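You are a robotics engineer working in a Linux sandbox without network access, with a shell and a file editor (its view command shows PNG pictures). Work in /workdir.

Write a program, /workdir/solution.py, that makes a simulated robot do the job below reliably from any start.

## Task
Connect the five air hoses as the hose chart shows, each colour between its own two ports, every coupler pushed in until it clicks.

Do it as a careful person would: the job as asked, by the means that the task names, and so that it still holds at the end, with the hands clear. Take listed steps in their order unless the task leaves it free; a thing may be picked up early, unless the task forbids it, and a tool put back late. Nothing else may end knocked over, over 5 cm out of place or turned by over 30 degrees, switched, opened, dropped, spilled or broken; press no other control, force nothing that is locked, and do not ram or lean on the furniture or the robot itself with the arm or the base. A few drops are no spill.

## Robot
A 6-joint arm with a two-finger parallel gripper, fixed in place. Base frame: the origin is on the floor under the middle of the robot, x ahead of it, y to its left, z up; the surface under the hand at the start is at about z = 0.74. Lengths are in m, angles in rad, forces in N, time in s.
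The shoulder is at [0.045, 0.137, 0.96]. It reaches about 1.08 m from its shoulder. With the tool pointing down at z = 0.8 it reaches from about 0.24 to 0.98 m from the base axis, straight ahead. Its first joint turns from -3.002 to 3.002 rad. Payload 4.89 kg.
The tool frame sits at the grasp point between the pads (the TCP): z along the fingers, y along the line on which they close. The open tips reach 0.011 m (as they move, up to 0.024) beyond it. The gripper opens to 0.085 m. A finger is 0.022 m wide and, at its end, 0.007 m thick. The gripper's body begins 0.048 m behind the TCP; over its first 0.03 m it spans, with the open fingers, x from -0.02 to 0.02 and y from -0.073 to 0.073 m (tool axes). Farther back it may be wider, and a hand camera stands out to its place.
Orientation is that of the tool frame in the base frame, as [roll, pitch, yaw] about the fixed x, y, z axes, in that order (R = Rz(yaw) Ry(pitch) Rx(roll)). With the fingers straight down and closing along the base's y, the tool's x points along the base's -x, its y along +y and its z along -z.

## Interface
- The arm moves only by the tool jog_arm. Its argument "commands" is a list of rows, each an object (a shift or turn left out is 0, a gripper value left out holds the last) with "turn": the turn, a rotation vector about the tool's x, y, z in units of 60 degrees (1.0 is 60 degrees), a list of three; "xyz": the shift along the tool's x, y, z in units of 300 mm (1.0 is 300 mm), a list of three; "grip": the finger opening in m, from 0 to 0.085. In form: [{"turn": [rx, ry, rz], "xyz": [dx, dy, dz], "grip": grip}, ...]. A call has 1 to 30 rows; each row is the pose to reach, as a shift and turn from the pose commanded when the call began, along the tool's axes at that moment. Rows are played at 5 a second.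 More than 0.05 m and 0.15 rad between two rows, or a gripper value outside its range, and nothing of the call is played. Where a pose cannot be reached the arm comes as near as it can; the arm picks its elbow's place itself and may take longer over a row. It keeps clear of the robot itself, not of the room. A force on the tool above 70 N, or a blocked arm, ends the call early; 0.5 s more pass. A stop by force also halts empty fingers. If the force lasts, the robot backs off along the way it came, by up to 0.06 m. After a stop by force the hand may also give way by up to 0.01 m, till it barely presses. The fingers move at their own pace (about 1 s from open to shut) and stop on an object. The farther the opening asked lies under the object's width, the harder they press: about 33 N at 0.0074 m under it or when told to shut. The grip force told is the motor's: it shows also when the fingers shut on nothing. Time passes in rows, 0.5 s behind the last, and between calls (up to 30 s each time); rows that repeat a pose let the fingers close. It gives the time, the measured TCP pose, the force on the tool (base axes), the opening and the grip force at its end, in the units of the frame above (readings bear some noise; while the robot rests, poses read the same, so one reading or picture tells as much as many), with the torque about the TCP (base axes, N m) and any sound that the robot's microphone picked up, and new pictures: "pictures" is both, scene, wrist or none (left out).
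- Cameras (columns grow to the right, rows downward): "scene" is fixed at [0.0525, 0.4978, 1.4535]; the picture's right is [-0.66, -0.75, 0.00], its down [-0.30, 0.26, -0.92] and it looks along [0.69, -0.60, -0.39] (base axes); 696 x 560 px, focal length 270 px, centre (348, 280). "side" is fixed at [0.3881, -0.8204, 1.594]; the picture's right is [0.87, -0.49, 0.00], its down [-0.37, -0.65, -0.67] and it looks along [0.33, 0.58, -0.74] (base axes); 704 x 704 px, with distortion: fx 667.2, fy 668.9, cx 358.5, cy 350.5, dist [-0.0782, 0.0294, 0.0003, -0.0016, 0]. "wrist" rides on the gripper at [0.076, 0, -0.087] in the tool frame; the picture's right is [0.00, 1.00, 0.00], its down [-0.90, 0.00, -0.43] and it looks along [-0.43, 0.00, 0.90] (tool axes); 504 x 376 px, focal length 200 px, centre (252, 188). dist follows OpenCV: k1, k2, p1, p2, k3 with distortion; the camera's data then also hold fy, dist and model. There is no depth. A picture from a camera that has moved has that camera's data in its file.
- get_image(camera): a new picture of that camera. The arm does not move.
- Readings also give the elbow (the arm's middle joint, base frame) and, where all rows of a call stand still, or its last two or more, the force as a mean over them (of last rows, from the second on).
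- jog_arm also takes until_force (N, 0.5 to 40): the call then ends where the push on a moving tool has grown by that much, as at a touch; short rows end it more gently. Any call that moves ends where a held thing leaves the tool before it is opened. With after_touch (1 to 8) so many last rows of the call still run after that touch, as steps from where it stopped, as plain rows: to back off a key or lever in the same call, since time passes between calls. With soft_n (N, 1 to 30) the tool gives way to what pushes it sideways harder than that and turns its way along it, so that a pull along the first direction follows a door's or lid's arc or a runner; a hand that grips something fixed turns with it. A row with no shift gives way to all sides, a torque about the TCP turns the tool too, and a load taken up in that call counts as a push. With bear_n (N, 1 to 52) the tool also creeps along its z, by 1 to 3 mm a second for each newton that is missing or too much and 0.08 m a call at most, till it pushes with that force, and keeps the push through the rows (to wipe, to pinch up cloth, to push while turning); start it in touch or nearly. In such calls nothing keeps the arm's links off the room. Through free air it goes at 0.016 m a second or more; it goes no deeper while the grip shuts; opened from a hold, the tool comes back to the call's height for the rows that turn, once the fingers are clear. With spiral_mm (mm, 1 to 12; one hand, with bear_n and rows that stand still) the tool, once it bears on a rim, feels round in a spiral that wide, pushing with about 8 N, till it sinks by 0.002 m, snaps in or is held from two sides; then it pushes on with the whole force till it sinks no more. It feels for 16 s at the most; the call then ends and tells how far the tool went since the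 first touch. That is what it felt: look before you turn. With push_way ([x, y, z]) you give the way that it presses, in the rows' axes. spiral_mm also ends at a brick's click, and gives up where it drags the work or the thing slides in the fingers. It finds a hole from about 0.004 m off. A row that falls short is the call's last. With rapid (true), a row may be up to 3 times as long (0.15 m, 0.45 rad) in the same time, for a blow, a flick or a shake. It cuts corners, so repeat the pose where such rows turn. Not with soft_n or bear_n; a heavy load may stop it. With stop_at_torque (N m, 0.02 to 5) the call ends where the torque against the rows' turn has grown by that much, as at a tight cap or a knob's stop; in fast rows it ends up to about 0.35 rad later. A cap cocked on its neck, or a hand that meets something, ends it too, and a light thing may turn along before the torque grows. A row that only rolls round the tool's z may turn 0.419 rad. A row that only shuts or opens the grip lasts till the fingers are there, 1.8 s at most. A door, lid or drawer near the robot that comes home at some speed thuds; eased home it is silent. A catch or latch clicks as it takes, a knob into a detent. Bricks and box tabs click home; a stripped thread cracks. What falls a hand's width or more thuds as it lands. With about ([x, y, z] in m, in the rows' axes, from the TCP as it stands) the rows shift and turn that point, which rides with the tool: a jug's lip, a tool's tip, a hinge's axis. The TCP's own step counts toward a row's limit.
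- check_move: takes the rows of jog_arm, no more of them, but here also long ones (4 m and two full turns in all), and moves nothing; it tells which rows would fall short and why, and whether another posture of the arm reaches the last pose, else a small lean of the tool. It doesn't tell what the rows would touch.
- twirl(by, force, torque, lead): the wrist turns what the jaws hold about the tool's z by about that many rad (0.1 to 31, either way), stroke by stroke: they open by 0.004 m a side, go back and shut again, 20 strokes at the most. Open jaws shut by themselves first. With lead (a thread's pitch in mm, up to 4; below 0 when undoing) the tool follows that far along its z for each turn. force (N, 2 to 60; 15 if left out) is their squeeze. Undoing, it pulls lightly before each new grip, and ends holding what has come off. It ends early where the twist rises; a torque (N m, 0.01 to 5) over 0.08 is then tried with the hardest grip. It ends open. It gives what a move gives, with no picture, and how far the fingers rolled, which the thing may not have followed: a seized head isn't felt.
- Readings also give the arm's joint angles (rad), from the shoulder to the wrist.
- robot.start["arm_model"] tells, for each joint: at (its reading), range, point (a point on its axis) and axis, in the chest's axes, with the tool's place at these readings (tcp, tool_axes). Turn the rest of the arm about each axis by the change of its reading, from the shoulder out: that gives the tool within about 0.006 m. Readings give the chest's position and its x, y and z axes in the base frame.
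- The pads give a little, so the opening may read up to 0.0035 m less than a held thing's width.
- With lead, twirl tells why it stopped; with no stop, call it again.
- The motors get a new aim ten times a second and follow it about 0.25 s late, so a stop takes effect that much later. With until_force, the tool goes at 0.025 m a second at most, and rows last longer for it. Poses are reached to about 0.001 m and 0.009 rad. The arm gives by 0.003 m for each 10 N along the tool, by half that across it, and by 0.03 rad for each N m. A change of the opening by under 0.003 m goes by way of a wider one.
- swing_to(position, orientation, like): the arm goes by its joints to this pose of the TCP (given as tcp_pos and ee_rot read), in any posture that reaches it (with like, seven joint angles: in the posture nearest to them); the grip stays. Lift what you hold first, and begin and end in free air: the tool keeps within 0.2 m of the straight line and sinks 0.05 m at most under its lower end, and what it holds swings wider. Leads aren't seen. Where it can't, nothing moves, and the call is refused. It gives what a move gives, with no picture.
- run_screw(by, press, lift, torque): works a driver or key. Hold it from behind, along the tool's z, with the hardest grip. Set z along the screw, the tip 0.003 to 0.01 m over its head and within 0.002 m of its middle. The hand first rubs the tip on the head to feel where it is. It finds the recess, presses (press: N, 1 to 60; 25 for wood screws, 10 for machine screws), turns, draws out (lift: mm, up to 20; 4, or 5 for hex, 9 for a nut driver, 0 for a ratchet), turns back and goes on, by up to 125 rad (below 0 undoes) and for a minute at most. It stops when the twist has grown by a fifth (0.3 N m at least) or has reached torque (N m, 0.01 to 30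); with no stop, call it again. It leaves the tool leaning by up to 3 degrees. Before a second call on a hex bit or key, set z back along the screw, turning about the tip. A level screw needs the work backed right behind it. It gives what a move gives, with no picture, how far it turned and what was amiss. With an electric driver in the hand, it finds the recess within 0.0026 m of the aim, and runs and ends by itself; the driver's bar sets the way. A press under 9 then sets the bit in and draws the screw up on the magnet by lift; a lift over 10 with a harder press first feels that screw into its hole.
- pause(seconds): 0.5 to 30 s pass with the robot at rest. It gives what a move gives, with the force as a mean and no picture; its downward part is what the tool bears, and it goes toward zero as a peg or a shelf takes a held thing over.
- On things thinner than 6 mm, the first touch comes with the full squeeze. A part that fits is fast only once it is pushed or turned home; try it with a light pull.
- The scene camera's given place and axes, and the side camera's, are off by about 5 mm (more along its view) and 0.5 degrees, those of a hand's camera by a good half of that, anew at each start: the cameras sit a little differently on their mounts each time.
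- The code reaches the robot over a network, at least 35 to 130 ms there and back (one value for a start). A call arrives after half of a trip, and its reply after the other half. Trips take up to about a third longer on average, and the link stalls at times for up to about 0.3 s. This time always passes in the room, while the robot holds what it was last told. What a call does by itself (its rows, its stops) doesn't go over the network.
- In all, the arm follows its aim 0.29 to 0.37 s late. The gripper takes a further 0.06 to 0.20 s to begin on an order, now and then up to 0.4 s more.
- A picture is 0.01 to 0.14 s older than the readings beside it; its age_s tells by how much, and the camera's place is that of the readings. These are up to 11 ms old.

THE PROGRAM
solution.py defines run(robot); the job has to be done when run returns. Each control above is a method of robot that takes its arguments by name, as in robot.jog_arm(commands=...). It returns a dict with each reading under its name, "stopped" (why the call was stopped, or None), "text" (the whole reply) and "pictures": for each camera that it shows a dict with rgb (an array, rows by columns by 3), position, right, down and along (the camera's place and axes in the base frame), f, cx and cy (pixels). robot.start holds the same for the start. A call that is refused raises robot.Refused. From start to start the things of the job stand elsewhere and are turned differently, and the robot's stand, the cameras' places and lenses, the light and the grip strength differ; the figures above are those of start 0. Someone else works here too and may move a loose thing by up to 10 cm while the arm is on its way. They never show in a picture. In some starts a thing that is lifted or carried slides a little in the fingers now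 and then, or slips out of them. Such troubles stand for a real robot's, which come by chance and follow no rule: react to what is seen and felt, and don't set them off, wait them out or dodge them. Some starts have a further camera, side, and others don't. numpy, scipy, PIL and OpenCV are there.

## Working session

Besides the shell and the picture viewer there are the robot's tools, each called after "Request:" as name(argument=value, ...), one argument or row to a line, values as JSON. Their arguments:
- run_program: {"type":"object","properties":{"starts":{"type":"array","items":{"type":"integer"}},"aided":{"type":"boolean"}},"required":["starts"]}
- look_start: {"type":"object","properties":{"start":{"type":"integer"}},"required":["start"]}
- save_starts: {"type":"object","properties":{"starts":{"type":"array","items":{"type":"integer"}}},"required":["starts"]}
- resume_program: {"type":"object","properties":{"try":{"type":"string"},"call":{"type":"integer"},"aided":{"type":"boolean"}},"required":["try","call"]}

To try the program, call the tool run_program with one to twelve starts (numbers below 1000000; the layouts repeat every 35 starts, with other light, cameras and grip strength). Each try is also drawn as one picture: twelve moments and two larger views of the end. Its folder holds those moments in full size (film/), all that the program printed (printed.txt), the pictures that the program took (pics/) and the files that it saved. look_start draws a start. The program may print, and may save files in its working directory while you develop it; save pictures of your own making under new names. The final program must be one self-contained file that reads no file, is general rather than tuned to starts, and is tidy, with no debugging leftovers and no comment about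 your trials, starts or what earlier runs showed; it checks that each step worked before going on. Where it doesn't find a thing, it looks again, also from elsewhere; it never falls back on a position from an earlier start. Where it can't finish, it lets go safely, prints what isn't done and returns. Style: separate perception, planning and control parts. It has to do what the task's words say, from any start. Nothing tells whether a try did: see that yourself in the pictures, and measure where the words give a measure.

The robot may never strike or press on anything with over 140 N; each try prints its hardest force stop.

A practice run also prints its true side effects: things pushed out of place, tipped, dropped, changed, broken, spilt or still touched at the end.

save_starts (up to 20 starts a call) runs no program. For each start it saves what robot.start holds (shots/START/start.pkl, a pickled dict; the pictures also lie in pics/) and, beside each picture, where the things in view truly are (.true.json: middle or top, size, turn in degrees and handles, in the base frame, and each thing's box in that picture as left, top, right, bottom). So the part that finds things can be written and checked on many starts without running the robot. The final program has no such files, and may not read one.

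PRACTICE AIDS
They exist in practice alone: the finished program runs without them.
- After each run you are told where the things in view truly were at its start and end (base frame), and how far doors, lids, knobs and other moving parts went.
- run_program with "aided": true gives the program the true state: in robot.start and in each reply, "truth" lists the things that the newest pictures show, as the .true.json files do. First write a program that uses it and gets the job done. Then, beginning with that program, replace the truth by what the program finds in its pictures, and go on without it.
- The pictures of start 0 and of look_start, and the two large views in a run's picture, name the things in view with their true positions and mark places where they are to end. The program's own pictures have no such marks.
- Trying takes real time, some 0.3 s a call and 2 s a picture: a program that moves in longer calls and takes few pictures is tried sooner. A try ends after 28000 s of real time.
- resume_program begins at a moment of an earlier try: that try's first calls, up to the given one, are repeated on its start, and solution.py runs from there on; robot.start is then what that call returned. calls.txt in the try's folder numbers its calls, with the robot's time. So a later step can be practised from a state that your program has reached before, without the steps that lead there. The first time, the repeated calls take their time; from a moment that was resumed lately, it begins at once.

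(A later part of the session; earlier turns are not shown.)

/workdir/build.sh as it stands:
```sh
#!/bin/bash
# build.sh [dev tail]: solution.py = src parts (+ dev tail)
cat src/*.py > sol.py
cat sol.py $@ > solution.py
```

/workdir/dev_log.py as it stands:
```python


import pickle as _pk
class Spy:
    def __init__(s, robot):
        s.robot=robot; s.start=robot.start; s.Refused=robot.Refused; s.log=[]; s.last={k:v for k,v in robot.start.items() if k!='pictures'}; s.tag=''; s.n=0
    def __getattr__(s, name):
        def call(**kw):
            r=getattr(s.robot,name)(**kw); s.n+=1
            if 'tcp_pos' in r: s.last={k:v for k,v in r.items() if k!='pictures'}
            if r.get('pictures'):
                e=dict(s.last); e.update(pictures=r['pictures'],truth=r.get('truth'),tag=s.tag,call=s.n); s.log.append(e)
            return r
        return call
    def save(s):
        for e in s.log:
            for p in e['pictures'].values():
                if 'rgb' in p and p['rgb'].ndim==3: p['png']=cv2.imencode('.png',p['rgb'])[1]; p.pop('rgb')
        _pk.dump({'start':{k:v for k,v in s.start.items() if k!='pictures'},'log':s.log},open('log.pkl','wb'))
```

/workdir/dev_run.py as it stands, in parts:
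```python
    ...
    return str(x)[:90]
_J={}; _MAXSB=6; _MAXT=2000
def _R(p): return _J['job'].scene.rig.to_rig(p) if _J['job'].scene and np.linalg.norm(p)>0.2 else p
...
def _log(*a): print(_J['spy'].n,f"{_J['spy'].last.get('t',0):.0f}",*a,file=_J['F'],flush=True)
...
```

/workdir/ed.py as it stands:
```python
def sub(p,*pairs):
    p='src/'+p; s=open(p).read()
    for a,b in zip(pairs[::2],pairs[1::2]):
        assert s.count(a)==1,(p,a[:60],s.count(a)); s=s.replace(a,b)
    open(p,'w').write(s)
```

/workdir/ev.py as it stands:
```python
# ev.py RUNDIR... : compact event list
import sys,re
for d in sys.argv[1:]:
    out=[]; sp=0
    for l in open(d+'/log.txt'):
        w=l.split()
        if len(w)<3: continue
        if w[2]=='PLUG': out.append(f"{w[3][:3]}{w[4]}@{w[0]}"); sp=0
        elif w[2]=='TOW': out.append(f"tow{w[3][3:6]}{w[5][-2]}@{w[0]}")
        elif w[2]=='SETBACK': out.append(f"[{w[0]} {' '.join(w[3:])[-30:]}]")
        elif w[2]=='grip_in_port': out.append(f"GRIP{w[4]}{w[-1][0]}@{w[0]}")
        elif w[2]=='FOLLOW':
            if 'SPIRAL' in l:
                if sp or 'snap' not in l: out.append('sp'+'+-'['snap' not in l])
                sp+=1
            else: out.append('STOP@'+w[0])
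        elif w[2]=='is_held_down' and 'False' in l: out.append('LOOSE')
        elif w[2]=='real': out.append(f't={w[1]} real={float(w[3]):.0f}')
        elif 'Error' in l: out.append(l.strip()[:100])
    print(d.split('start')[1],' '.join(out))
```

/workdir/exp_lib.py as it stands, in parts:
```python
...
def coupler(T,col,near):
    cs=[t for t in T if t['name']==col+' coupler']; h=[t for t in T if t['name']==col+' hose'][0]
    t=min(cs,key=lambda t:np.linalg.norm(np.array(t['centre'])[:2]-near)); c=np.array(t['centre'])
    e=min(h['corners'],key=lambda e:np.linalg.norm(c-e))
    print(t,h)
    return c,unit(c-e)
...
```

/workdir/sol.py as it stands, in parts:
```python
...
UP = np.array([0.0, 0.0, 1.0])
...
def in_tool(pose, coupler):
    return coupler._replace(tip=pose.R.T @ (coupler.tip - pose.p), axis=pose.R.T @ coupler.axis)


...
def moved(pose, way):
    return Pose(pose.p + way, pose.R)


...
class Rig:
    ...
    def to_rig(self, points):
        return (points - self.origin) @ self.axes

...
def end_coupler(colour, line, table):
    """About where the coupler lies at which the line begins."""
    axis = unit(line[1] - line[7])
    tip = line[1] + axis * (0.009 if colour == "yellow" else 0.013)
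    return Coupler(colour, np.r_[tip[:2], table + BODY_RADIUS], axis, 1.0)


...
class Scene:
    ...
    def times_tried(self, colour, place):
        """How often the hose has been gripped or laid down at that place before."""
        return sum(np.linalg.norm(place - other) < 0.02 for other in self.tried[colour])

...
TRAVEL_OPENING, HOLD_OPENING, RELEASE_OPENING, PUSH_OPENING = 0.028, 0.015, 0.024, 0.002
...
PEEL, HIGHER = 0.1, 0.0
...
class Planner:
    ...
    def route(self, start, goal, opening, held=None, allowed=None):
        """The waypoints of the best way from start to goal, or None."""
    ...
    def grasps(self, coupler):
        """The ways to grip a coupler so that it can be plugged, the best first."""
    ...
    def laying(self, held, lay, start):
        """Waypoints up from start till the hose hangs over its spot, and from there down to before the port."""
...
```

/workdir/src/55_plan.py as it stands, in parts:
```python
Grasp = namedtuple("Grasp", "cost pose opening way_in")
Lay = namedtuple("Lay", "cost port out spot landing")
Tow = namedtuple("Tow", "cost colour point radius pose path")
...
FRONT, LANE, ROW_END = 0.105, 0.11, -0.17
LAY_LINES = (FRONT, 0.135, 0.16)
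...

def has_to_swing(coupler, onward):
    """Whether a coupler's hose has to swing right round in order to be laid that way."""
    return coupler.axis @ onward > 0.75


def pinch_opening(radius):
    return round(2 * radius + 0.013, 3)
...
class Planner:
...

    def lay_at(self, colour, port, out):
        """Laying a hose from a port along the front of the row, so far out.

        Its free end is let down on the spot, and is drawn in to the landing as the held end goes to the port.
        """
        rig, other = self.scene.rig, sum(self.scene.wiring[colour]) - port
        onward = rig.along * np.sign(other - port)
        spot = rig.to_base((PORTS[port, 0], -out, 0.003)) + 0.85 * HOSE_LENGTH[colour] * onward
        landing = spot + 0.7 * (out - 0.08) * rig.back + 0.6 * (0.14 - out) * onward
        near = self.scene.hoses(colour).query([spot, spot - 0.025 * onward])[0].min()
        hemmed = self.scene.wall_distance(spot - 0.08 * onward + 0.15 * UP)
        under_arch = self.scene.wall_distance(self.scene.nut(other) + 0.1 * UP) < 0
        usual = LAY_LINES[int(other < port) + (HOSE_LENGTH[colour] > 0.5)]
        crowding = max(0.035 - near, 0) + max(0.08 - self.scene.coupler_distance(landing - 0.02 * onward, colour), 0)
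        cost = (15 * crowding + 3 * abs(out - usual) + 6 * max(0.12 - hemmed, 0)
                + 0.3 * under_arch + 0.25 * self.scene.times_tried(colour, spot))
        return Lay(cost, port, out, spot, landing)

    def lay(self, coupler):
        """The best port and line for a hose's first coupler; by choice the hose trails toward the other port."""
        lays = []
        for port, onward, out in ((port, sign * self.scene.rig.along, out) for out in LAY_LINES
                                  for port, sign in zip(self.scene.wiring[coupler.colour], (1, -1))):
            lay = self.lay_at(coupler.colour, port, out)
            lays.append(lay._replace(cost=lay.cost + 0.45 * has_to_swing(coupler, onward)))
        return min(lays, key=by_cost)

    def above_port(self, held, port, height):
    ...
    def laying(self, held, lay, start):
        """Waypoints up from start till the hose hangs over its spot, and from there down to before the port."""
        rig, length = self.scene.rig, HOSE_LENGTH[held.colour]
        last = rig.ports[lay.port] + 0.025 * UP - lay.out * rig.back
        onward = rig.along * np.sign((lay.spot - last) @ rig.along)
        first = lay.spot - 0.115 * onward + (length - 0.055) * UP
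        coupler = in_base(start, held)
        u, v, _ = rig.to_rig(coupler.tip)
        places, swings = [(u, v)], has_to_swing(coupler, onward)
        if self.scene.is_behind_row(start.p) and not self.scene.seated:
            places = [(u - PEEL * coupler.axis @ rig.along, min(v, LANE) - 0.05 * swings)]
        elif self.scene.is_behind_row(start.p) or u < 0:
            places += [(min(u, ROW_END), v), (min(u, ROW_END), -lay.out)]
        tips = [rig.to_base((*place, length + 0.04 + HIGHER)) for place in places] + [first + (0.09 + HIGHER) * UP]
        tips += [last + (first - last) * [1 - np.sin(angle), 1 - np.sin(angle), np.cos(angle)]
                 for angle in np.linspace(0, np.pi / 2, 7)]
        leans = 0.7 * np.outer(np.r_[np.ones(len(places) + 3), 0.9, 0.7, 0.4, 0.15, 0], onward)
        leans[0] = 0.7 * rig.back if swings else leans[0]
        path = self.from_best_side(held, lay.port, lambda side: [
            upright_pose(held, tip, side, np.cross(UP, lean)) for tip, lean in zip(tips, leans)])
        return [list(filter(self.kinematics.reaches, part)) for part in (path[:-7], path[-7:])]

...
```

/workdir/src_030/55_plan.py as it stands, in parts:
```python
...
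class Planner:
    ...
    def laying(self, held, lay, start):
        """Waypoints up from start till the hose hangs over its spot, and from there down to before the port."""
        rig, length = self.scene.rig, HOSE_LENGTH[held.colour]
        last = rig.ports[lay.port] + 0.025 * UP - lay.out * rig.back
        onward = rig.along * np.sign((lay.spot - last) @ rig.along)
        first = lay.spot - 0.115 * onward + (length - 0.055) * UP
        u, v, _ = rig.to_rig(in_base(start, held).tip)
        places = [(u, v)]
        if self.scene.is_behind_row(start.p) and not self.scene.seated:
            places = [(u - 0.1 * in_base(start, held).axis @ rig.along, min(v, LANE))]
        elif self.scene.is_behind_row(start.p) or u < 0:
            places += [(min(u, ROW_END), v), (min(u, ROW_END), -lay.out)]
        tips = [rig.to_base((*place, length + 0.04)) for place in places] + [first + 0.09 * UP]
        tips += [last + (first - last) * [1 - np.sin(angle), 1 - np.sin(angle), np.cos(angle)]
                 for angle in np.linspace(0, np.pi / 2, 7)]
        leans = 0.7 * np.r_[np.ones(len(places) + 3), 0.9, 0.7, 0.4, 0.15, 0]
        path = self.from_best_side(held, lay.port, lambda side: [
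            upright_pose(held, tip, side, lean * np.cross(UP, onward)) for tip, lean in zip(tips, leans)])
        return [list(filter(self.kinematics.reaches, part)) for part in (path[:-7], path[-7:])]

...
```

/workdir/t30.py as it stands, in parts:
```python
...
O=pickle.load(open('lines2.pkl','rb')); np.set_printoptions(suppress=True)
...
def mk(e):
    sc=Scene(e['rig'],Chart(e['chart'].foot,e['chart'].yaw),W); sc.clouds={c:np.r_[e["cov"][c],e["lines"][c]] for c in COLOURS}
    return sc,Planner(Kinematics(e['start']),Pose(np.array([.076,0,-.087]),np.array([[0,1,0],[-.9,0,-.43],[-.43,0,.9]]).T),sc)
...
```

```bash
cd /workdir; cat src/80_job.py
```

```text
# ======================================================================================
# The job
# ======================================================================================

class Setback(Exception):
    """A step did not work; the job goes on from a new look."""


class Job:
    """Looks, has the next step planned, carries it out and checks it, until all hoses are connected."""

    TRIES, TOWS, STEPS = 12, 6, 80

    def __init__(self, robot):
        self.arm, self.refused = Arm(robot), robot.Refused
        self.scene = self.planner = self.held = None
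        self.hints, self.surveys = {}, 0
        self.tries, self.tows, self.misses = Counter(), Counter(), Counter()

    # ---- Looking ---------------------------------------------------------------------

    def look_from(self, eye, target, heading=0.0):
        """A view from high up, taken before the scene is known."""
        arm = self.arm
        inward = unit((arm.kinematics.shoulder - eye) * [1, 1, 0])
        for pull in sorted(np.arange(-0.2, 0.5, 0.01), key=abs):
            pose = aim_camera(arm.camera_in_tool, eye + pull * inward, target, heading)
            if arm.kinematics.reaches(pose):
                arm.move(pose)
                break
        return arm.look()

    def set_up(self):
        """Finds the rig, calibrates the camera on its ports and reads the chart."""
        for x, y in ((0.6, -0.2), (0.55, 0.0), (0.5, -0.35), (0.7, -0.1), (0.4, -0.1), (0.6, 0.25)):
            view = self.look_from(np.array([x, y, 1.22]), np.array([x + 0.06, y, NOMINAL_TABLE]))
            self.arm.mount.white = table_colour(view)
            rough = find_rig(view)
            rig = rough and calibrate([self.look_from(rough.to_base(eye), rough.to_base(target), heading)
                                       for eye, target, heading in CALIBRATION_VIEWS], rough, self.arm.mount)
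            if rig:
                break
        else:
            raise Setback("the row of valves and cylinders was not found")
        for eye, target in CHART_VIEWS:
            view = self.look_from(rig.to_base(eye), rig.to_base(target))
            chart = find_chart(view, rig.table)
            wiring = chart and read_chart(view, chart)
            if wiring:
                self.scene = Scene(rig, chart, wiring)
                self.planner = Planner(self.arm.kinematics, self.arm.camera_in_tool, self.scene)
                return
        raise Setback("the hose chart could not be read")

    def look(self):
        view = self.arm.look()
        view.mask(self.scene.rig, self.scene.chart)
        return view

    def look_round(self, poses):
        return [self.look() for pose in poses if self.go(pose)]

    def survey(self):
        """Looks over the whole table; gives the views and the centre lines of the loose hoses."""
        scene, lines = self.scene, {}
        self.surveys += 1
        views = self.look_round(self.planner.survey_views(0.03 * (self.surveys % 3 - 1)))
        for colour, points in lying_hoses(views, scene.rig).items() if len(views) > 1 else ():
            line = None if scene.ends_in(colour) else centre_line(points)
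            if line is not None:
                lines[colour] = line
                scene.note_line(colour, line, points)
        return views, lines

    def check_chart(self):
        """Makes sure where the chart stands before the hand works near it."""
        scene = self.scene
        for eye, target in CHART_VIEWS:
            if self.go(self.planner.view_pose(scene.rig.to_base(eye), scene.rig.to_base(target))):
                chart = find_chart(self.arm.look(), scene.rig.table)
                if chart:
                    scene.chart = chart
                    return

    def note_cloud(self, views, colour, middle, reach):
        """Renews that part of a hose's cloud which lies within reach of the middle."""
        scene = self.scene
        old, new = scene.clouds[colour], hose_cloud(views, colour, scene.rig, scene.chart, middle, reach)
        scene.clouds[colour] = np.r_[new, old[np.linalg.norm(old - middle, axis=1) >= reach]]
        return new

    def free_couplers(self, views, colour, cloud, allowance=0.0):
        seated = [self.scene.seated_coupler(colour, port) for port in self.scene.ends_in(colour)]
        return [coupler for coupler in find_couplers(views, colour, cloud, allowance)
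                if all(apart(coupler, other) > 0.012 for other in seated)]

    def inspect(self, expected):
        """Looks closely at where a coupler is expected; gives the views and the coupler."""
        colour, place = expected.colour, behind_tip(expected, GRIP_AT)
        views = self.look_round(self.planner.views_round(place, 0.2, 4, 0.2 * self.tries[colour]))
        clouds = {other: self.note_cloud(views, other, place, 0.12) for other in filter(self.scene.ends_out, COLOURS)}
        found = self.free_couplers(views, colour, clouds[colour]) + [fit_coupler(views, expected)]
        found = list(filter(is_sure, found + [fit_coupler(views, flipped(coupler)) for coupler in found]))
        if not found:
            raise Setback("the coupler is not where it was expected")
        best = max(found, key=lambda one: one.score - 2 * apart(one, expected) + 0.008 * one.axis @ expected.axis)
        return views, settle(best, self.scene.rig.table)

    # ---- Moving ----------------------------------------------------------------------

    def go(self, goal, opening=TRAVEL_OPENING):
        """Takes the empty hand to a pose; False if there is none, no way, or the arm was stopped."""
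        route = goal and self.planner.route(self.arm.pose, goal, opening)
        return bool(route) and self.arm.move(*route, grip=opening)

    def carry(self, *goals, step=0.022, **options):
        done = self.arm.move(*goals, step=step, **options)
        if self.arm.opening < 0.009:
            self.held = None
            raise Setback("the coupler slipped out of the fingers")
        if not done:
            raise Setback("the arm was stopped while it carried a coupler")

    def carry_round(self, goal, allowed=None):
        route = self.planner.route(self.arm.pose, goal, HOLD_OPENING, self.held, allowed)
        if route is None:
            raise Setback("there is no way on with the coupler")
        self.carry(*route)

    def leave_port(self, held, port):
        """Opens the fingers a little and draws them out to the front of the row."""
        arm, self.held = self.arm, None
        arm.set_grip(RELEASE_OPENING)
        arm.move(self.planner.off_port(held, port), self.planner.before_port(held, port), step=0.015)

    def recover(self):
        """Sets down what the hand holds and frees the fingers."""
        arm, rig = self.arm, self.scene.rig
        if self.held and in_base(arm.pose, self.held).tip[2] > rig.table + 0.05:
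            u, v, _ = rig.to_rig(in_base(arm.pose, self.held).tip)
            low = upright_pose(self.held, rig.to_base((u, min(v, -FRONT), 0.015)), -across(UP, arm.pose.R[:, 2]))
            arm.move(*self.planner.route(arm.pose, low, HOLD_OPENING, self.held) or [], step=0.022)
        self.held = None
        if arm.opening < 0.02 or arm.pose.p[2] < rig.table + 0.06:
            arm.release()
            ways = [moved(arm.pose, 0.045 * way) for way in (-arm.pose.R[:, 2], across(arm.pose.R[:, 1]))]
            gaps = self.planner.room(ways, RELEASE_OPENING, self.scene.hoses()).solid
            arm.move(ways[np.minimum(gaps, 0.004).argmax()], step=0.015)

    # ---- Towing ----------------------------------------------------------------------

    def pinch(self, tow):
        """Shuts the fingers on a lying hose or its coupler, from above."""
        arm, colour = self.arm, tow.colour
        self.tows[colour] += colour not in self.scene.caught
        self.scene.tried[colour].append(tow.point)
        if not self.go(moved(tow.pose, 0.05 * UP), pinch_opening(tow.radius)):
            raise Setback("the hose cannot be pinched")
        offset = hose_offset(self.look(), colour, tow.point, unit(np.cross(UP, tow.pose.R[:, 1])), tow.radius)
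        if offset is None:
            raise Setback("the hose is not where it was")
        arm.reach(moved(tow.pose, offset + 0.016 * UP))
        arm.shift(-0.0162 * UP, step=0.002, until_force=5)
        if arm.pose.p[2] > tow.pose.p[2] + 0.0065:
            raise Setback("a finger came down on something")
        arm.set_grip(0.0)
        if not -0.004 < arm.opening - 2 * tow.radius < 0.0028:
            raise Setback("the fingers did not shut on the hose alone")

    def tow(self, tow):
        """Draws a lying hose along the planned path; if it keeps catching on something, it is set down there."""
        arm = self.arm
        self.pinch(tow)
        poses = arm.kinematics.along([arm.pose] + tow.path)
        for _ in range(3):
            if arm.follow(poses, until_force=12) or arm.opening < tow.radius:
                break
            arm.ease()
            poses = poses[np.argmin([np.linalg.norm(pose.p - arm.pose.p) for pose in poses]):]
            poses = arm.kinematics.between(arm.pose, poses[0], 0.02) + poses[1:]
        if arm.stopped:
            arm.shift(min(tow.path[-1].p[2] - arm.pose.p[2], 0) * UP, step=0.01, until_force=5)
        self.let_go()

    def let_go(self):
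        self.arm.set_grip(TRAVEL_OPENING)
        self.arm.shift(0.05 * UP, step=0.02)

    def push(self, poses):
        """Pushes something along the table with the shut fingers, and draws them back."""
        if not self.go(poses[0], PUSH_OPENING):
            raise Setback("there is no way to begin the push")
        self.arm.move(*poses[1:3], step=0.02, until_force=8)
        self.arm.move(*poses[3:] or [moved(self.arm.pose, -0.05 * self.arm.pose.R[:, 2])], step=0.02)

    def lever(self, tow):
        """Levers a hose along the chart's fold; the last two poses are reached even if the stroke is cut short."""
        self.pinch(tow)
        self.arm.move(*tow.path[:-2], step=0.02, until_force=18)
        self.arm.move(*tow.path[-2:], step=0.02)
        self.let_go()

    def free_hose(self, colour, line):
        """Takes the next step to get a hose out from under the chart."""
        self.scene.chart_handled += 1
        jam = Jam(self.planner, colour, line)
        for plan, action in ((jam.lever, self.lever), (jam.swing, self.tow), (jam.rake, self.push)):
            if move := self.scene.chart_handled <= self.TRIES and plan():
                return action(move)
        if not self.set_chart_back():
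            self.tries[colour] += 6
            raise Setback("a hose is caught under the chart")

    def set_chart_back(self):
        """Gives the chart a push toward its place if the robot has moved it; False if there is nothing to do."""
        push = self.scene.chart_handled and self.tows["chart"] < self.TRIES and self.planner.chart_push()
        if push:
            self.tows["chart"] += 1
            self.push(push)
        return bool(push)

    # ---- One end of a hose -----------------------------------------------------------

    def pick(self, views, coupler):
        """Grips the coupler and lifts it a little."""
        arm = self.arm
        grasp = next((grasp for grasp in self.planner.grasps(coupler)[:4]
                      if self.go(moved(grasp.pose, 0.04 * grasp.way_in), grasp.opening)), None)
        if grasp is None:
            raise Setback("there is no way to the coupler")
        view = self.look()
        seen = settle(fit_coupler(views + [view], coupler), self.scene.rig.table)
        if not is_sure(seen._replace(score=match(view, seen)), 0.05) or apart(seen, coupler) > 0.004:
            raise Setback("the coupler is not where it was")
        pose = moved(grasp.pose, behind_tip(seen, GRIP_AT) - behind_tip(coupler, GRIP_AT))
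        arm.reach(moved(pose, 0.016 * grasp.way_in))
        arm.shift(-0.016 * grasp.way_in, step=0.004, until_force=6)
        if (arm.pose.p - pose.p) @ grasp.way_in > 0.003:
            raise Setback("a finger came down on something")
        if not self.shut_on_coupler():
            raise Setback("the fingers did not shut on the coupler")
        self.held = between_pads(in_tool(arm.pose, seen))
        self.carry(moved(arm.pose, 0.03 * grasp.way_in))

    def shut_on_coupler(self):
        self.arm.set_grip(0.0)
        return 0.012 < self.arm.opening < 0.0178

    def lay_down(self, lay):
        """Lifts the hose till it hangs, and lets its other end down on the spot."""
        rising, falling = self.planner.laying(self.held, lay, self.arm.pose)
        if not rising:
            raise Setback("the hose cannot be lifted clear")
        self.carry_round(rising[0])
        self.carry(*rising[1:])
        self.arm.rest(1.0)
        self.carry(*falling)

    def check_hold(self, port, limit):
        """Notes a slide in the fingers by more than the limit; False if the coupler cannot be plugged any more."""
        seen = fit_held(self.look(), self.held)
        slid = np.linalg.norm(seen.tip - self.held.tip) > limit or seen.axis @ self.held.axis < np.cos(40 * limit)
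        if slid and is_sure(seen):
            if not self.planner.can_plug(between_pads(seen), port):
                return False
            self.held = between_pads(seen)
        return True

    def plug(self, port):
        """Brings the coupler in from the front, pushes it in till it clicks and tries it with a light pull."""
        arm, above = self.arm, self.planner.above_port
        for limit in (0.005, 0.005, 0.001, 0.001):
            self.carry(above(self.held, port, 0.014), step=0.012, until_force=15)
            if not self.check_hold(port, limit):
                break
            arm.reach(above(self.held, port, 0.0015))
            clicks = arm.clicks
            arm.feel_in()
            offset = in_base(arm.pose, self.held).tip - self.scene.rig.ports[port]
            if arm.clicks == clicks and offset[2] < -0.004 and np.linalg.norm(offset[:2]) < 0.004:
                self.push_from_higher_up()
            if arm.clicks > clicks and arm.is_held_down():
                self.scene.seated.add(port)
                return self.leave_port(self.held, port)
            arm.ease()
            arm.shift(0.014 * UP, step=0.003, until_force=25)
        self.carry(above(self.held, port, 0.025), self.planner.before_port(self.held, port), until_force=15)
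        raise Setback("the coupler did not click in")

    def push_from_higher_up(self):
        """For a coupler that is stuck in its port: lets it right itself, takes a higher grip and pushes."""
        arm = self.arm
        arm.ease()
        arm.set_grip(0.017)
        if self.held.tip @ self.held.axis < 0.036:
            arm.shift(0.002 * UP)
            self.held = self.held._replace(tip=self.held.tip + 0.002 * self.held.axis)
        arm.set_grip(0.0)
        arm.press()

    def plug_first_end(self, lay):
        colour, scene = self.held.colour, self.scene
        scene.tried[colour].append(lay.spot)
        self.lay_down(lay)
        scene.clouds[colour] = scene.half_arch(lay.port, lay.spot)
        self.plug(lay.port)
        way = unit(across(UP, lay.spot - scene.nut(lay.port)) - 0.5 * UP)
        self.hints[colour], self.misses[colour] = Coupler(colour, lay.landing, way, 1.0), 0

    def grip_in_port(self, colour, port, lift):
        """Grips a coupler that stands in its port; False if there is none."""
        held = usual_hold(colour)
        if not self.go(self.planner.before_port(held, port), RELEASE_OPENING):
            raise Setback("there is no way to the port")
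        pose = self.planner.above_port(held, port, lift - SEATED_DEPTH)
        self.arm.move(self.planner.off_port(held, port), pose, step=0.006, until_force=6)
        self.held = held if self.shut_on_coupler() else None
        if self.arm.opening < 0.009:
            self.scene.seated.discard(port)
        if self.held is None:
            self.leave_port(held, port)
        return self.held is not None

    # ---- The hoses -------------------------------------------------------------------

    def begin_hose(self, colour, views, line):
        """Plugs in the handier end of a loose hose, or first draws an end out into the open."""
        scene, options = self.scene, []
        for way in (line, line[::-1]):
            guess = end_coupler(colour, way, scene.rig.table)
            fit = fit_coupler(views, guess)
            coupler = settle(fit, scene.rig.table) if is_sure(fit) and apart(fit, guess) < 0.01 else guess
            doubt = (5 * (bool(scene.seated) and scene.is_far_in(coupler.tip))
                     + 0.7 * (not begins_with_coupler(way, scene.clouds[colour]))
                     + 0.45 * scene.times_tried(colour, coupler.tip))
            options += [(grasp.cost + doubt, self.planner.lay(coupler).cost, coupler)
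                        for grasp in self.planner.grasps(coupler)[:1]]
        grasp_cost, _, coupler = min(options, key=lambda option: option[0] + option[1], default=(np.inf, 0, None))
        plan = self.planner.loosen if scene.is_far_in(line) else self.planner.spread
        tow = grasp_cost > 1.0 and self.tows[colour] < self.TOWS and plan(colour, line)
        if tow:
            return self.tow(tow)
        self.tries[colour] += 1
        if coupler is None:
            raise Setback("no coupler can be gripped")
        scene.tried[colour].append(coupler.tip)
        views, coupler = self.inspect(coupler)
        lay = self.planner.lay(coupler)
        self.pick(views, coupler)
        return self.plug_first_end(lay)

    def finish_hose(self, colour):
        """Plugs in the second end; if that lies out of reach, the hose is laid anew."""
        scene = self.scene
        self.tries[colour] += 1
        (first,), (second,) = scene.ends_in(colour), scene.ends_out(colour)
        expected = self.misses[colour] < 2 and (self.hints.pop(colour, None) or self.find_second_end(colour))
        self.misses[colour] = (self.misses[colour] + 1) % 3
        if expected:
            self.pick(*self.inspect(expected))
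            leash = self.planner.on_leash(self.held, self.arm.pose)
            self.carry_round(self.planner.before_port(self.held, second), leash)
            self.plug(second)
        elif self.grip_in_port(colour, first, 0.0):
            scene.seated.discard(first)
            self.carry(moved(self.arm.pose, 0.03 * UP), step=0.003)
            self.carry(self.planner.before_port(self.held, first))
            trail = np.sign(second - first) * scene.rig.along
            self.plug_first_end(self.planner.lay(Coupler(colour, scene.nut(first), -trail, 1.0)))

    def find_second_end(self, colour):
        """The free coupler of a begun hose, if it can be gripped in front of the row."""
        (views, _), anchor = self.survey(), self.scene.nut(self.scene.ends_in(colour)[0])
        cloud = self.note_cloud(views, colour, anchor, HOSE_LENGTH[colour] + 0.08)
        for coupler in self.free_couplers(views, colour, cloud, 0.25):
            coupler = coupler if coupler.axis @ (coupler.tip - anchor) > 0 else flipped(coupler)
            if not self.scene.is_behind_row(coupler.tip) and self.planner.grasps(settle(coupler, self.scene.rig.table)):
                return coupler
        return None

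    def step(self, colours):
        """Does the next thing for the unfinished hoses.

        Standing hoses bar the way to the back of the row. So of those that lie there, the one for the
        row's far end is connected first of all, after the others have been fetched.
        """
        scene, planner = self.scene, self.planner
        for colour in filter(scene.ends_in, colours):
            return self.finish_hose(colour)
        if self.surveys and not scene.seated:
            self.check_chart()
        views, lines = self.survey()
        for colour in colours:
            if colour not in lines:
                self.tries[colour] += 4
                raise Setback("a hose is not to be seen")
        caught = [colour for colour in colours if colour in scene.caught]
        if not caught and self.set_chart_back():
            return None
        far_in = [colour for colour in colours
                  if scene.is_far_in(lines[colour]) and self.tows[colour] < self.TOWS and colour not in caught]
        first = max(colours, key=scene.wiring.get)
        if first in far_in and not scene.seated and self.tries[first] + self.tows[first] < 5:
            far_in.remove(first)
            colours = [first]
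        for plan, colour in product((planner.fetch, planner.loosen), far_in[::-1]):
            tow = plan(colour, lines[colour])
            if tow:
                return self.tow(tow)
        for colour in caught:
            return self.free_hose(colour, lines[colour])
        return self.begin_hose(colours[0], views, lines[colours[0]])

    def check_seats(self):
        """Looks at every plugged coupler; notes those that are gone and presses home those that stand high."""
        scene, views = self.scene, self.look_round(self.planner.port_views())
        for colour in COLOURS:
            for port in scene.ends_in(colour):
                lift = seat_lift(views, scene.seated_coupler(colour, port))
                if lift == np.inf:
                    scene.seated.discard(port)
                elif lift > 0.0027:
                    self.attempt(self.press_home, colour, port, lift)

    def press_home(self, colour, port, lift):
        if self.grip_in_port(colour, port, lift):
            self.arm.press()
            if self.arm.is_held_down():
                self.leave_port(self.held, port)
            else:
                self.scene.seated.discard(port)
                self.plug(port)

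    def attempt(self, action, *arguments):
        try:
            action(*arguments)
        except (Setback, self.refused):
            self.recover()

    def unfinished(self):
        """The hoses still to be done; short ones first, as the longer ones arch over them."""
        return [colour for colour in sorted(COLOURS, key=HOSE_LENGTH.get)
                if self.scene.ends_out(colour) and self.tries[colour] < self.TRIES]

    def run(self):
        self.set_up()
        for _ in range(self.STEPS):
            if not self.unfinished():
                self.attempt(self.check_seats)
            if not self.unfinished():
                break
            self.attempt(self.step, self.unfinished())
        to_base = self.scene.rig.to_base
        self.go(self.planner.view_pose(to_base((0.3, -0.3, 0.45)), to_base((0.3, 0, 0.05))))

    def report(self):
        """Prints what is not done."""
        if self.scene is None:
            print("Not done: no hose is connected.")
            return
        for colour in COLOURS:
            for port in self.scene.ends_out(colour):
                print(f"Not done: the {colour} hose is not connected to {PORT_NAMES[port]}.")
        if self.scene.is_chart_astray():
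            print("Not done: the hose chart is not back in its place.")


def run(robot):
    job = Job(robot)
    try:
        job.run()
    except (Setback, robot.Refused) as trouble:
        print(f"Stopped: {trouble}")
        job.arm.release()
    job.report()
```

```bash
cd /workdir; python - <<'E'
from ed import sub
sub('55_plan.py',
'Lay = namedtuple("Lay", "cost port out spot landing")','Lay = namedtuple("Lay", "cost port out spot landing swings")',
'''def has_to_swing(coupler, onward):
    """Whether a coupler's hose has to swing right round in order to be laid that way."""
    return coupler.axis @ onward > 0.75


''','',
'''    def lay_at(self, colour, port, out):
        """Laying a hose from a port along the front of the row, so far out.

        Its free end is let down on the spot, and is drawn in to the landing as the held end goes to the port.
        """
        rig, other = self.scene.rig, sum(self.scene.wiring[colour]) - port
        onward = rig.along * np.sign(other - port)
''','''    def lay_at(self, coupler, port, out):
        """Laying a coupler's hose from a port along the front of the row, so far out.

        Its free end is let down on the spot, and is drawn in to the landing as the held end goes to the port.
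        A hose that trails the other way has to swing right round first.
        """
        rig, colour = self.scene.rig, coupler.colour
        other = sum(self.scene.wiring[colour]) - port
        onward = rig.along * np.sign(other - port)
        swings = coupler.axis @ onward > 0.75
''',
'''                + 0.3 * under_arch + 0.25 * self.scene.times_tried(colour, spot))
        return Lay(cost, port, out, spot, landing)
''','''                + 0.3 * under_arch + 0.45 * swings + 0.25 * self.scene.times_tried(colour, spot))
        return Lay(cost, port, out, spot, landing, swings)
''',
'''        """The best port and line for a hose's first coupler; by choice the hose trails toward the other port."""
        lays = []
        for port, onward, out in ((port, sign * self.scene.rig.along, out) for out in LAY_LINES
                                  for port, sign in zip(self.scene.wiring[coupler.colour], (1, -1))):
            lay = self.lay_at(coupler.colour, port, out)
            lays.append(lay._replace(cost=lay.cost + 0.45 * has_to_swing(coupler, onward)))
        return min(lays, key=by_cost)
''','''        """The best port and line for a hose's first coupler."""
        choices = product(self.scene.wiring[coupler.colour], LAY_LINES)
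        return min((self.lay_at(coupler, port, out) for port, out in choices), key=by_cost)
''',
'places, swings = [(u, v)], has_to_swing(coupler, onward)','places = [(u, v)]',
'min(v, LANE) - 0.05 * swings)]','min(v, LANE) - 0.05 * lay.swings)]',
'leans[0] = 0.7 * rig.back if swings else leans[0]','leans[0] = 0.7 * rig.back if lay.swings else leans[0]')
E
grep -n "lay_at\|has_to_swing" src/*.py *.py | grep -v "^sol" | head; python ev.py runs/031_start380 | cut -c1-220 | head -50; cat mo.py | head -30
```

```text
src/55_plan.py:359:    def lay_at(self, coupler, port, out):
src/55_plan.py:383:        return min((self.lay_at(coupler, port, out) for port, out in choices), key=by_cost)
380 towyel7@39 towred7@73 bla9@133 [167 r is not where it was expected] GRIP9T@189 bla9@197 bla7@245 blu3@309 blu2@348 towgre7@389 [397 did not shut on the hose alone] towgre7@418 [427 did not shut on the hose alone] tow
# mo.py RUN call[,call..] : true top-down sketch + mosaic of the survey ending at these calls
from dl import *
import glob
ims=[]
for a in sys.argv[1:]:
    r,calls=a.split(':'); r=glob.glob(f'runs/*{r}')[-1] if '_' in r else sorted(glob.glob(f'runs/*_start{r}'))[-1]
    D=pickle.load(open(r+'/log.pkl','rb')); o,y,sh,tw=pickle.load(open(r+'/cal.pkl','rb')); rig=Rig(o,y); chart=Chart(*pickle.load(open(r+'/chart.pkl','rb')))
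    m=Mount(); m.shift,m.twist=sh,tw
    def V(e):
        p=dict(e['pictures']['wrist']); p['rgb']=cv2.imdecode(p['png'],1); return View(p,Pose(np.array(e['tcp_pos']),Rotation.from_euler('xyz',e['ee_rot']).as_matrix()),e['opening'],m)
    W=[e for e in D['log'] if 'wrist' in e['pictures']]; m.white=table_colour(V(W[0]))
    for c in calls.split(','):
        E=[e for e in W if e['tag']=='survey' and e['call']<=int(c)][-6:]; vs=[V(e) for e in E]
        u,v=np.meshgrid(np.arange(-0.40,0.8,0.002),np.arange(0.42,-0.28,-0.002)); g=rig.to_base(np.stack([u,v,0*u+0.0025],-1)); S=[]
        for w in vs:
            w.mask(rig,chart); px=w.project(g); S.append(np.where(sample(w.plain,px)[...,None]>0.9,sample(w.rgb.astype(np.float32),px),np.nan))
        import warnings; warnings.simplefilter('ignore')
        im=np.nan_to_num(np.nanmedian(S,axis=0)/m.white*190).clip(0,255).astype(np.uint8)
        P=lambda p:(int((p[0]+0.4)/0.002),int((0.42-p[1])/0.002))
        cv2.line(im,*[P(rig.to_rig(chart.foot+s*0.21*chart.right)) for s in(-1,1)],(255,0,255),1)
        cv2.putText(im,f"{r.split('start')[1]} {E[-1]['call']}",(5,20),0,.6,(255,0,255),2); ims.append(im)
save('v/a.png',mont(ims,2))
```

```bash
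cd /workdir; python ev.py runs/031_start380 | fold -w 220; grep -n "lines" runs/031_start380/log.txt | cut -c1-40 | head -12; python mo.py 031_start380:40,70,110,400
```

```text
380 towyel7@39 towred7@73 bla9@133 [167 r is not where it was expected] GRIP9T@189 bla9@197 bla7@245 blu3@309 blu2@348 towgre7@389 [397 did not shut on the hose alone] towgre7@418 [427 did not shut on the hose alone] tow
gre7@448 [457 did not shut on the hose alone] [478 no coupler can be gripped] towgre7@497 [506 did not shut on the hose alone] t=868 real=1249
2:39 53 lines 6 ('blu', 330, [132, -138]
10:73 125 lines 6 ('blu', 330, [132, -13
18:106 191 lines 6 ('blu', 330, [130, -1
50:186 323 lines 6 ('blu', 330, [131, -1
100:282 482 lines 6 ('blu', 330, [131, -
152:389 660 lines 6 ('red', 455, [276, 9
162:418 707 lines 6 ('red', 460, [276, 8
172:448 757 lines 6 ('red', 455, [274, 9
182:478 807 lines 6 ('red', 455, [276, 9
187:497 840 lines 6 ('red', 455, [274, 8
```

View /workdir/v/a.png

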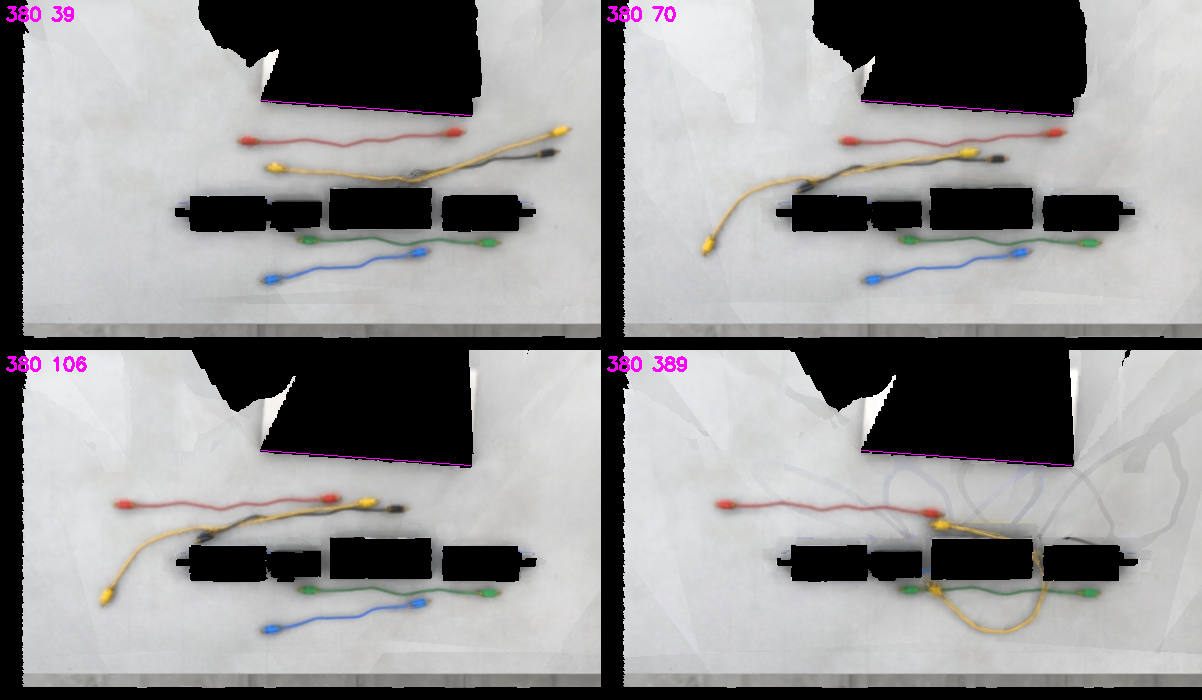

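```bash
cd /workdir; cat t41.py; cat t44.py | head -40; grep -n "HOSE_LENGTH" src/10_head.py src/30_hose.py | head -3
```

```text
from t30 import *
for k,e in O.items():
    rig=e['rig']; sc,P=mk(e); o=[k]
    for c in ('red','yellow'): sc.clouds[c]=np.zeros((0,3))
    sc.lying_ends={c:e['lines'][c][[3,-4]] for c in ('blue','green','black')}
    for col in ('black','blue'):
        L=min(e['lines'][col],e['lines'][col][::-1],key=lambda w:rig.to_rig(w[0])[0]); C=[end_coupler(col,l,rig.table) for l in (L,L[::-1])]; G=[min([x.cost for x in P.grasps(c)]+[9]) for c in C]
        for g,c in zip(G,C):
            l=P.lay(c); o+=[f'g{g:.1f}+{l.cost:.1f}p{l.port}/{l.out*1e3:.0f}']
        sc.seated|=set(W[col]); o+=['|']
    print(*o,flush=True)
from t30 import *
for k,e in O.items():
    rig=e['rig']; sc,P=mk(e); o=[k]; bad=False
    for col,seats in (('blue',[(),(7,9)]),('green',[(),(7,9),(7,9,2,3)])):
        L=min(e['lines'][col],e['lines'][col][::-1],key=lambda w:rig.to_rig(w[0])[0]); C=[end_coupler(col,l,rig.table) for l in (L,L[::-1])]
        o+=[col[0],*['%d,%d'%tuple(rig.to_rig(c.tip)[:2]*1e3) for c in C]]
        for s in seats:
            sc.seated=set(s); G=[min([x.cost for x in P.grasps(c)]+[9]) for c in C]; o+=['%.1f/%.1f'%tuple(G)]
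        bad|=min(G)>0.3
    if bad: print(*o,flush=True)
src/10_head.py:30:HOSE_LENGTH = {"blue": 0.26, "red": 0.37, "yellow": 0.54, "green": 0.32, "black": 0.35}
```

```bash
cd /workdir; ./build.sh; cat t30.py | head -20; cat > t45.py <<'E'
from t30 import *
import sol
for k,e in O.items():
    rig=e['rig']; sc,P=mk(e); o=[k]
    for c in ('red','yellow'): sc.clouds[c]=np.zeros((0,3))
    sc.lying_ends={c:e['lines'][c][[3,-4]] for c in ('blue','green','black')}
    col='black'
    L=min(e['lines'][col],e['lines'][col][::-1],key=lambda w:rig.to_rig(w[0])[0]); C=[end_coupler(col,l,rig.table) for l in (L,L[::-1])]
    opts=[(g.cost+P.lay(c).cost,i,g) for i,c in enumerate(C) for g in P.grasps(c)[:1]]
    if not opts: print(k,'none'); continue
    _,i,g=min(opts); c=C[i]; held=in_tool(g.pose,c); lay=P.lay(c); o+=['LR'[i],'%d,%d'%tuple(rig.to_rig(c.tip)[:2]*1e3),'p%d'%lay.port,'S' if lay.swings else '']
    for sol.PEEL,sol.HIGHER in ((0.1,0),(0.25,0),(0.1,0.08),(0.25,0.08)):
        r,f=P.laying(held,lay,moved(g.pose,0.03*UP)); rt=r and P.route(moved(g.pose,0.03*UP),r[0],HOLD_OPENING,held); o+=['%d/%d/%s'%(len(r),len(f),len(rt) if rt else '-')]
    print(*o,flush=True)
E
timeout 550 python t45.py
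```

```text
from dl import *
O=pickle.load(open('lines2.pkl','rb')); np.set_printoptions(suppress=True)
W=dict(blue=(2,3),red=(1,4),yellow=(0,6),green=(5,8),black=(7,9))
def mk(e):
    sc=Scene(e['rig'],Chart(e['chart'].foot,e['chart'].yaw),W); sc.clouds={c:np.r_[e["cov"][c],e["lines"][c]] for c in COLOURS}
    return sc,Planner(Kinematics(e['start']),Pose(np.array([.076,0,-.087]),np.array([[0,1,0],[-.9,0,-.43],[-.43,0,.9]]).T),sc)
def f(T,L):
    if T is None: return 'NONE'
    i=np.linalg.norm(L-T.point,axis=1).argmin(); return f's{min(i,len(L)-i)*5}'
if __name__=='__main__':
  for k,e in O.items():
    rig=e['rig']; sc,P=mk(e); L={c:min(l,l[::-1],key=lambda w:rig.to_rig(w[0])[0]) for c,l in e['lines'].items()}
    g=lambda c:' '.join('%.1f'%min([x.cost for x in P.grasps(end_coupler(c,l,rig.table))]+[9]) for l in (L[c],L[c][::-1]))
    o=[k,round(rig.origin[0],2),*[c[0]+'%d,%d'%tuple(rig.to_rig(L[c][0])[:2]*1e3) for c in ('black','red','yellow')],'| B',g('black'),f(P.fetch('black',L['black']),L['black'])]
    sc.seated={7,9,5,8,2,3}
    o+=['| R',g('red'),f(P.fetch('red',L['red']),L['red']),'| Y',f(P.fetch('yellow',L['yellow']),L['yellow'])]
    sc.seated|={1,4}
    o+=[g('yellow'),f(P.fetch('yellow',L['yellow']),L['yellow'])]
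    print(*o,flush=True)
0 L 272,176 p7  2/7/1 2/7/1 2/7/1 2/7/1
1 L 243,194 p7  2/7/1 2/7/1 2/7/1 2/7/1
2 L 263,163 p7  2/7/1 2/7/1 2/7/1 2/7/1
3 L 262,164 p7  2/7/1 2/7/1 2/7/1 2/7/1
4 L 148,56 p7  2/7/1 2/7/1 2/7/1 2/7/1
5 L 95,153 p7  2/7/1 2/7/1 2/7/1 2/7/1
6 L 249,179 p7  2/7/1 2/7/1 2/7/1 2/7/1
7 L 234,161 p7  2/7/1 2/7/1 2/7/1 2/7/1
8 L 178,186 p7  2/7/1 2/7/1 2/7/1 2/7/1
9 L 304,215 p7  2/7/1 2/7/1 2/7/1 2/7/1
10 R 638,76 p9  2/7/1 2/7/1 2/7/1 2/7/1
11 L 305,124 p7  2/7/1 2/7/1 2/7/1 2/7/1
12 R 714,113 p9  2/7/1 2/7/1 2/7/1 2/7/1
13 R 625,97 p7 S 2/7/1 2/7/1 2/7/1 2/7/1
14 L 287,141 p7  2/7/1 2/7/1 2/7/1 2/7/1
15 R 562,112 p7 S 2/7/1 2/7/1 1/7/1 2/7/1
16 L 255,155 p7  2/7/1 2/7/1 2/7/1 1/7/1
17 L 275,192 p7  2/7/1 2/7/1 2/7/1 2/7/1
18 L 178,109 p7  2/7/1 2/7/1 2/7/1 2/7/1
19 L 160,155 p7  2/7/1 2/7/1 2/7/1 2/7/1
20 L 189,168 p7  2/7/1 2/7/1 2/7/1 2/7/1
21 L 262,152 p7  2/7/1 2/7/1 2/7/1 2/7/1
22 L 199,159 p7  2/7/1 2/7/1 2/7/1 2/7/1
23 L 208,210 p7  2/7/1 2/7/1 2/7/1 2/7/1
24 L 160,96 p7  2/7/1 2/7/1 2/7/1 2/7/1
25 L 157,183 p7  2/7/1 2/7/1 2/7/1 2/7/1
26 L 165,227 p7  2/7/1 2/7/1 2/7/1 2/7/1
27 R 592,166 p9  2/7/1 2/7/1 2/7/1 2/7/1
28 L 210,186 p7  2/7/1 2/7/1 2/7/1 2/7/1
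30 L 422,70 p7  2/7/1 2/7/1 2/7/1 2/7/1
31 L 84,190 p7  2/7/1 2/7/1 2/7/1 2/7/1
33 R 721,60 p9  2/7/1 2/7/1 2/7/1 2/7/1
```

```bash
cd /workdir; sed -i 's/_MAXSB=6; _MAXT=2000/_MAXSB=10; _MAXT=2400/' dev_run.py; cat dev_e12.py; cat > dev_e13.py <<'E'

def patch():
    k=int(_J['spy'].start['pictures']['wrist']['rgb'].astype(int).sum())%2
    globals()['PEEL'],globals()['HIGHER']=[(0.25,0.0),(0.25,0.08)][k]
    _log('VARIANT',PEEL,HIGHER)
E
./build.sh dev_log.py dev_e13.py dev_run.py; python -c "import solution"
```

```text
def patch():
    global _MAXT; _MAXT=2600
    _trace(Job,'push',False,False,before=lambda n,*a:(_tag(n),_log('PUSH',_f(a[0]))),after=_side)
    _trace(Job,'lever',False,False,before=lambda n,*a:(_tag(n),_log('TOW LEVER',_f(a[0]))),after=_side)
    fh=Job.free_hose
    def free_hose(self,colour,line):
        J=Jam(self.planner,colour,line); n=np.argmax(J.x<-0.05)
        _log('X line',colour,(np.c_[J.x,J.y][:n][::-3][::-1][-8:]*1e3).round().astype(int).tolist(),'end',round(J.x[0]*1e3),'corner',((J.corner-self.scene.chart_at_first.corner(self.scene.caught[colour]))@np.array([J.out,J.back]).T*1e3).round())
        return fh(self,colour,line)
    Job.free_hose=free_hose
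```

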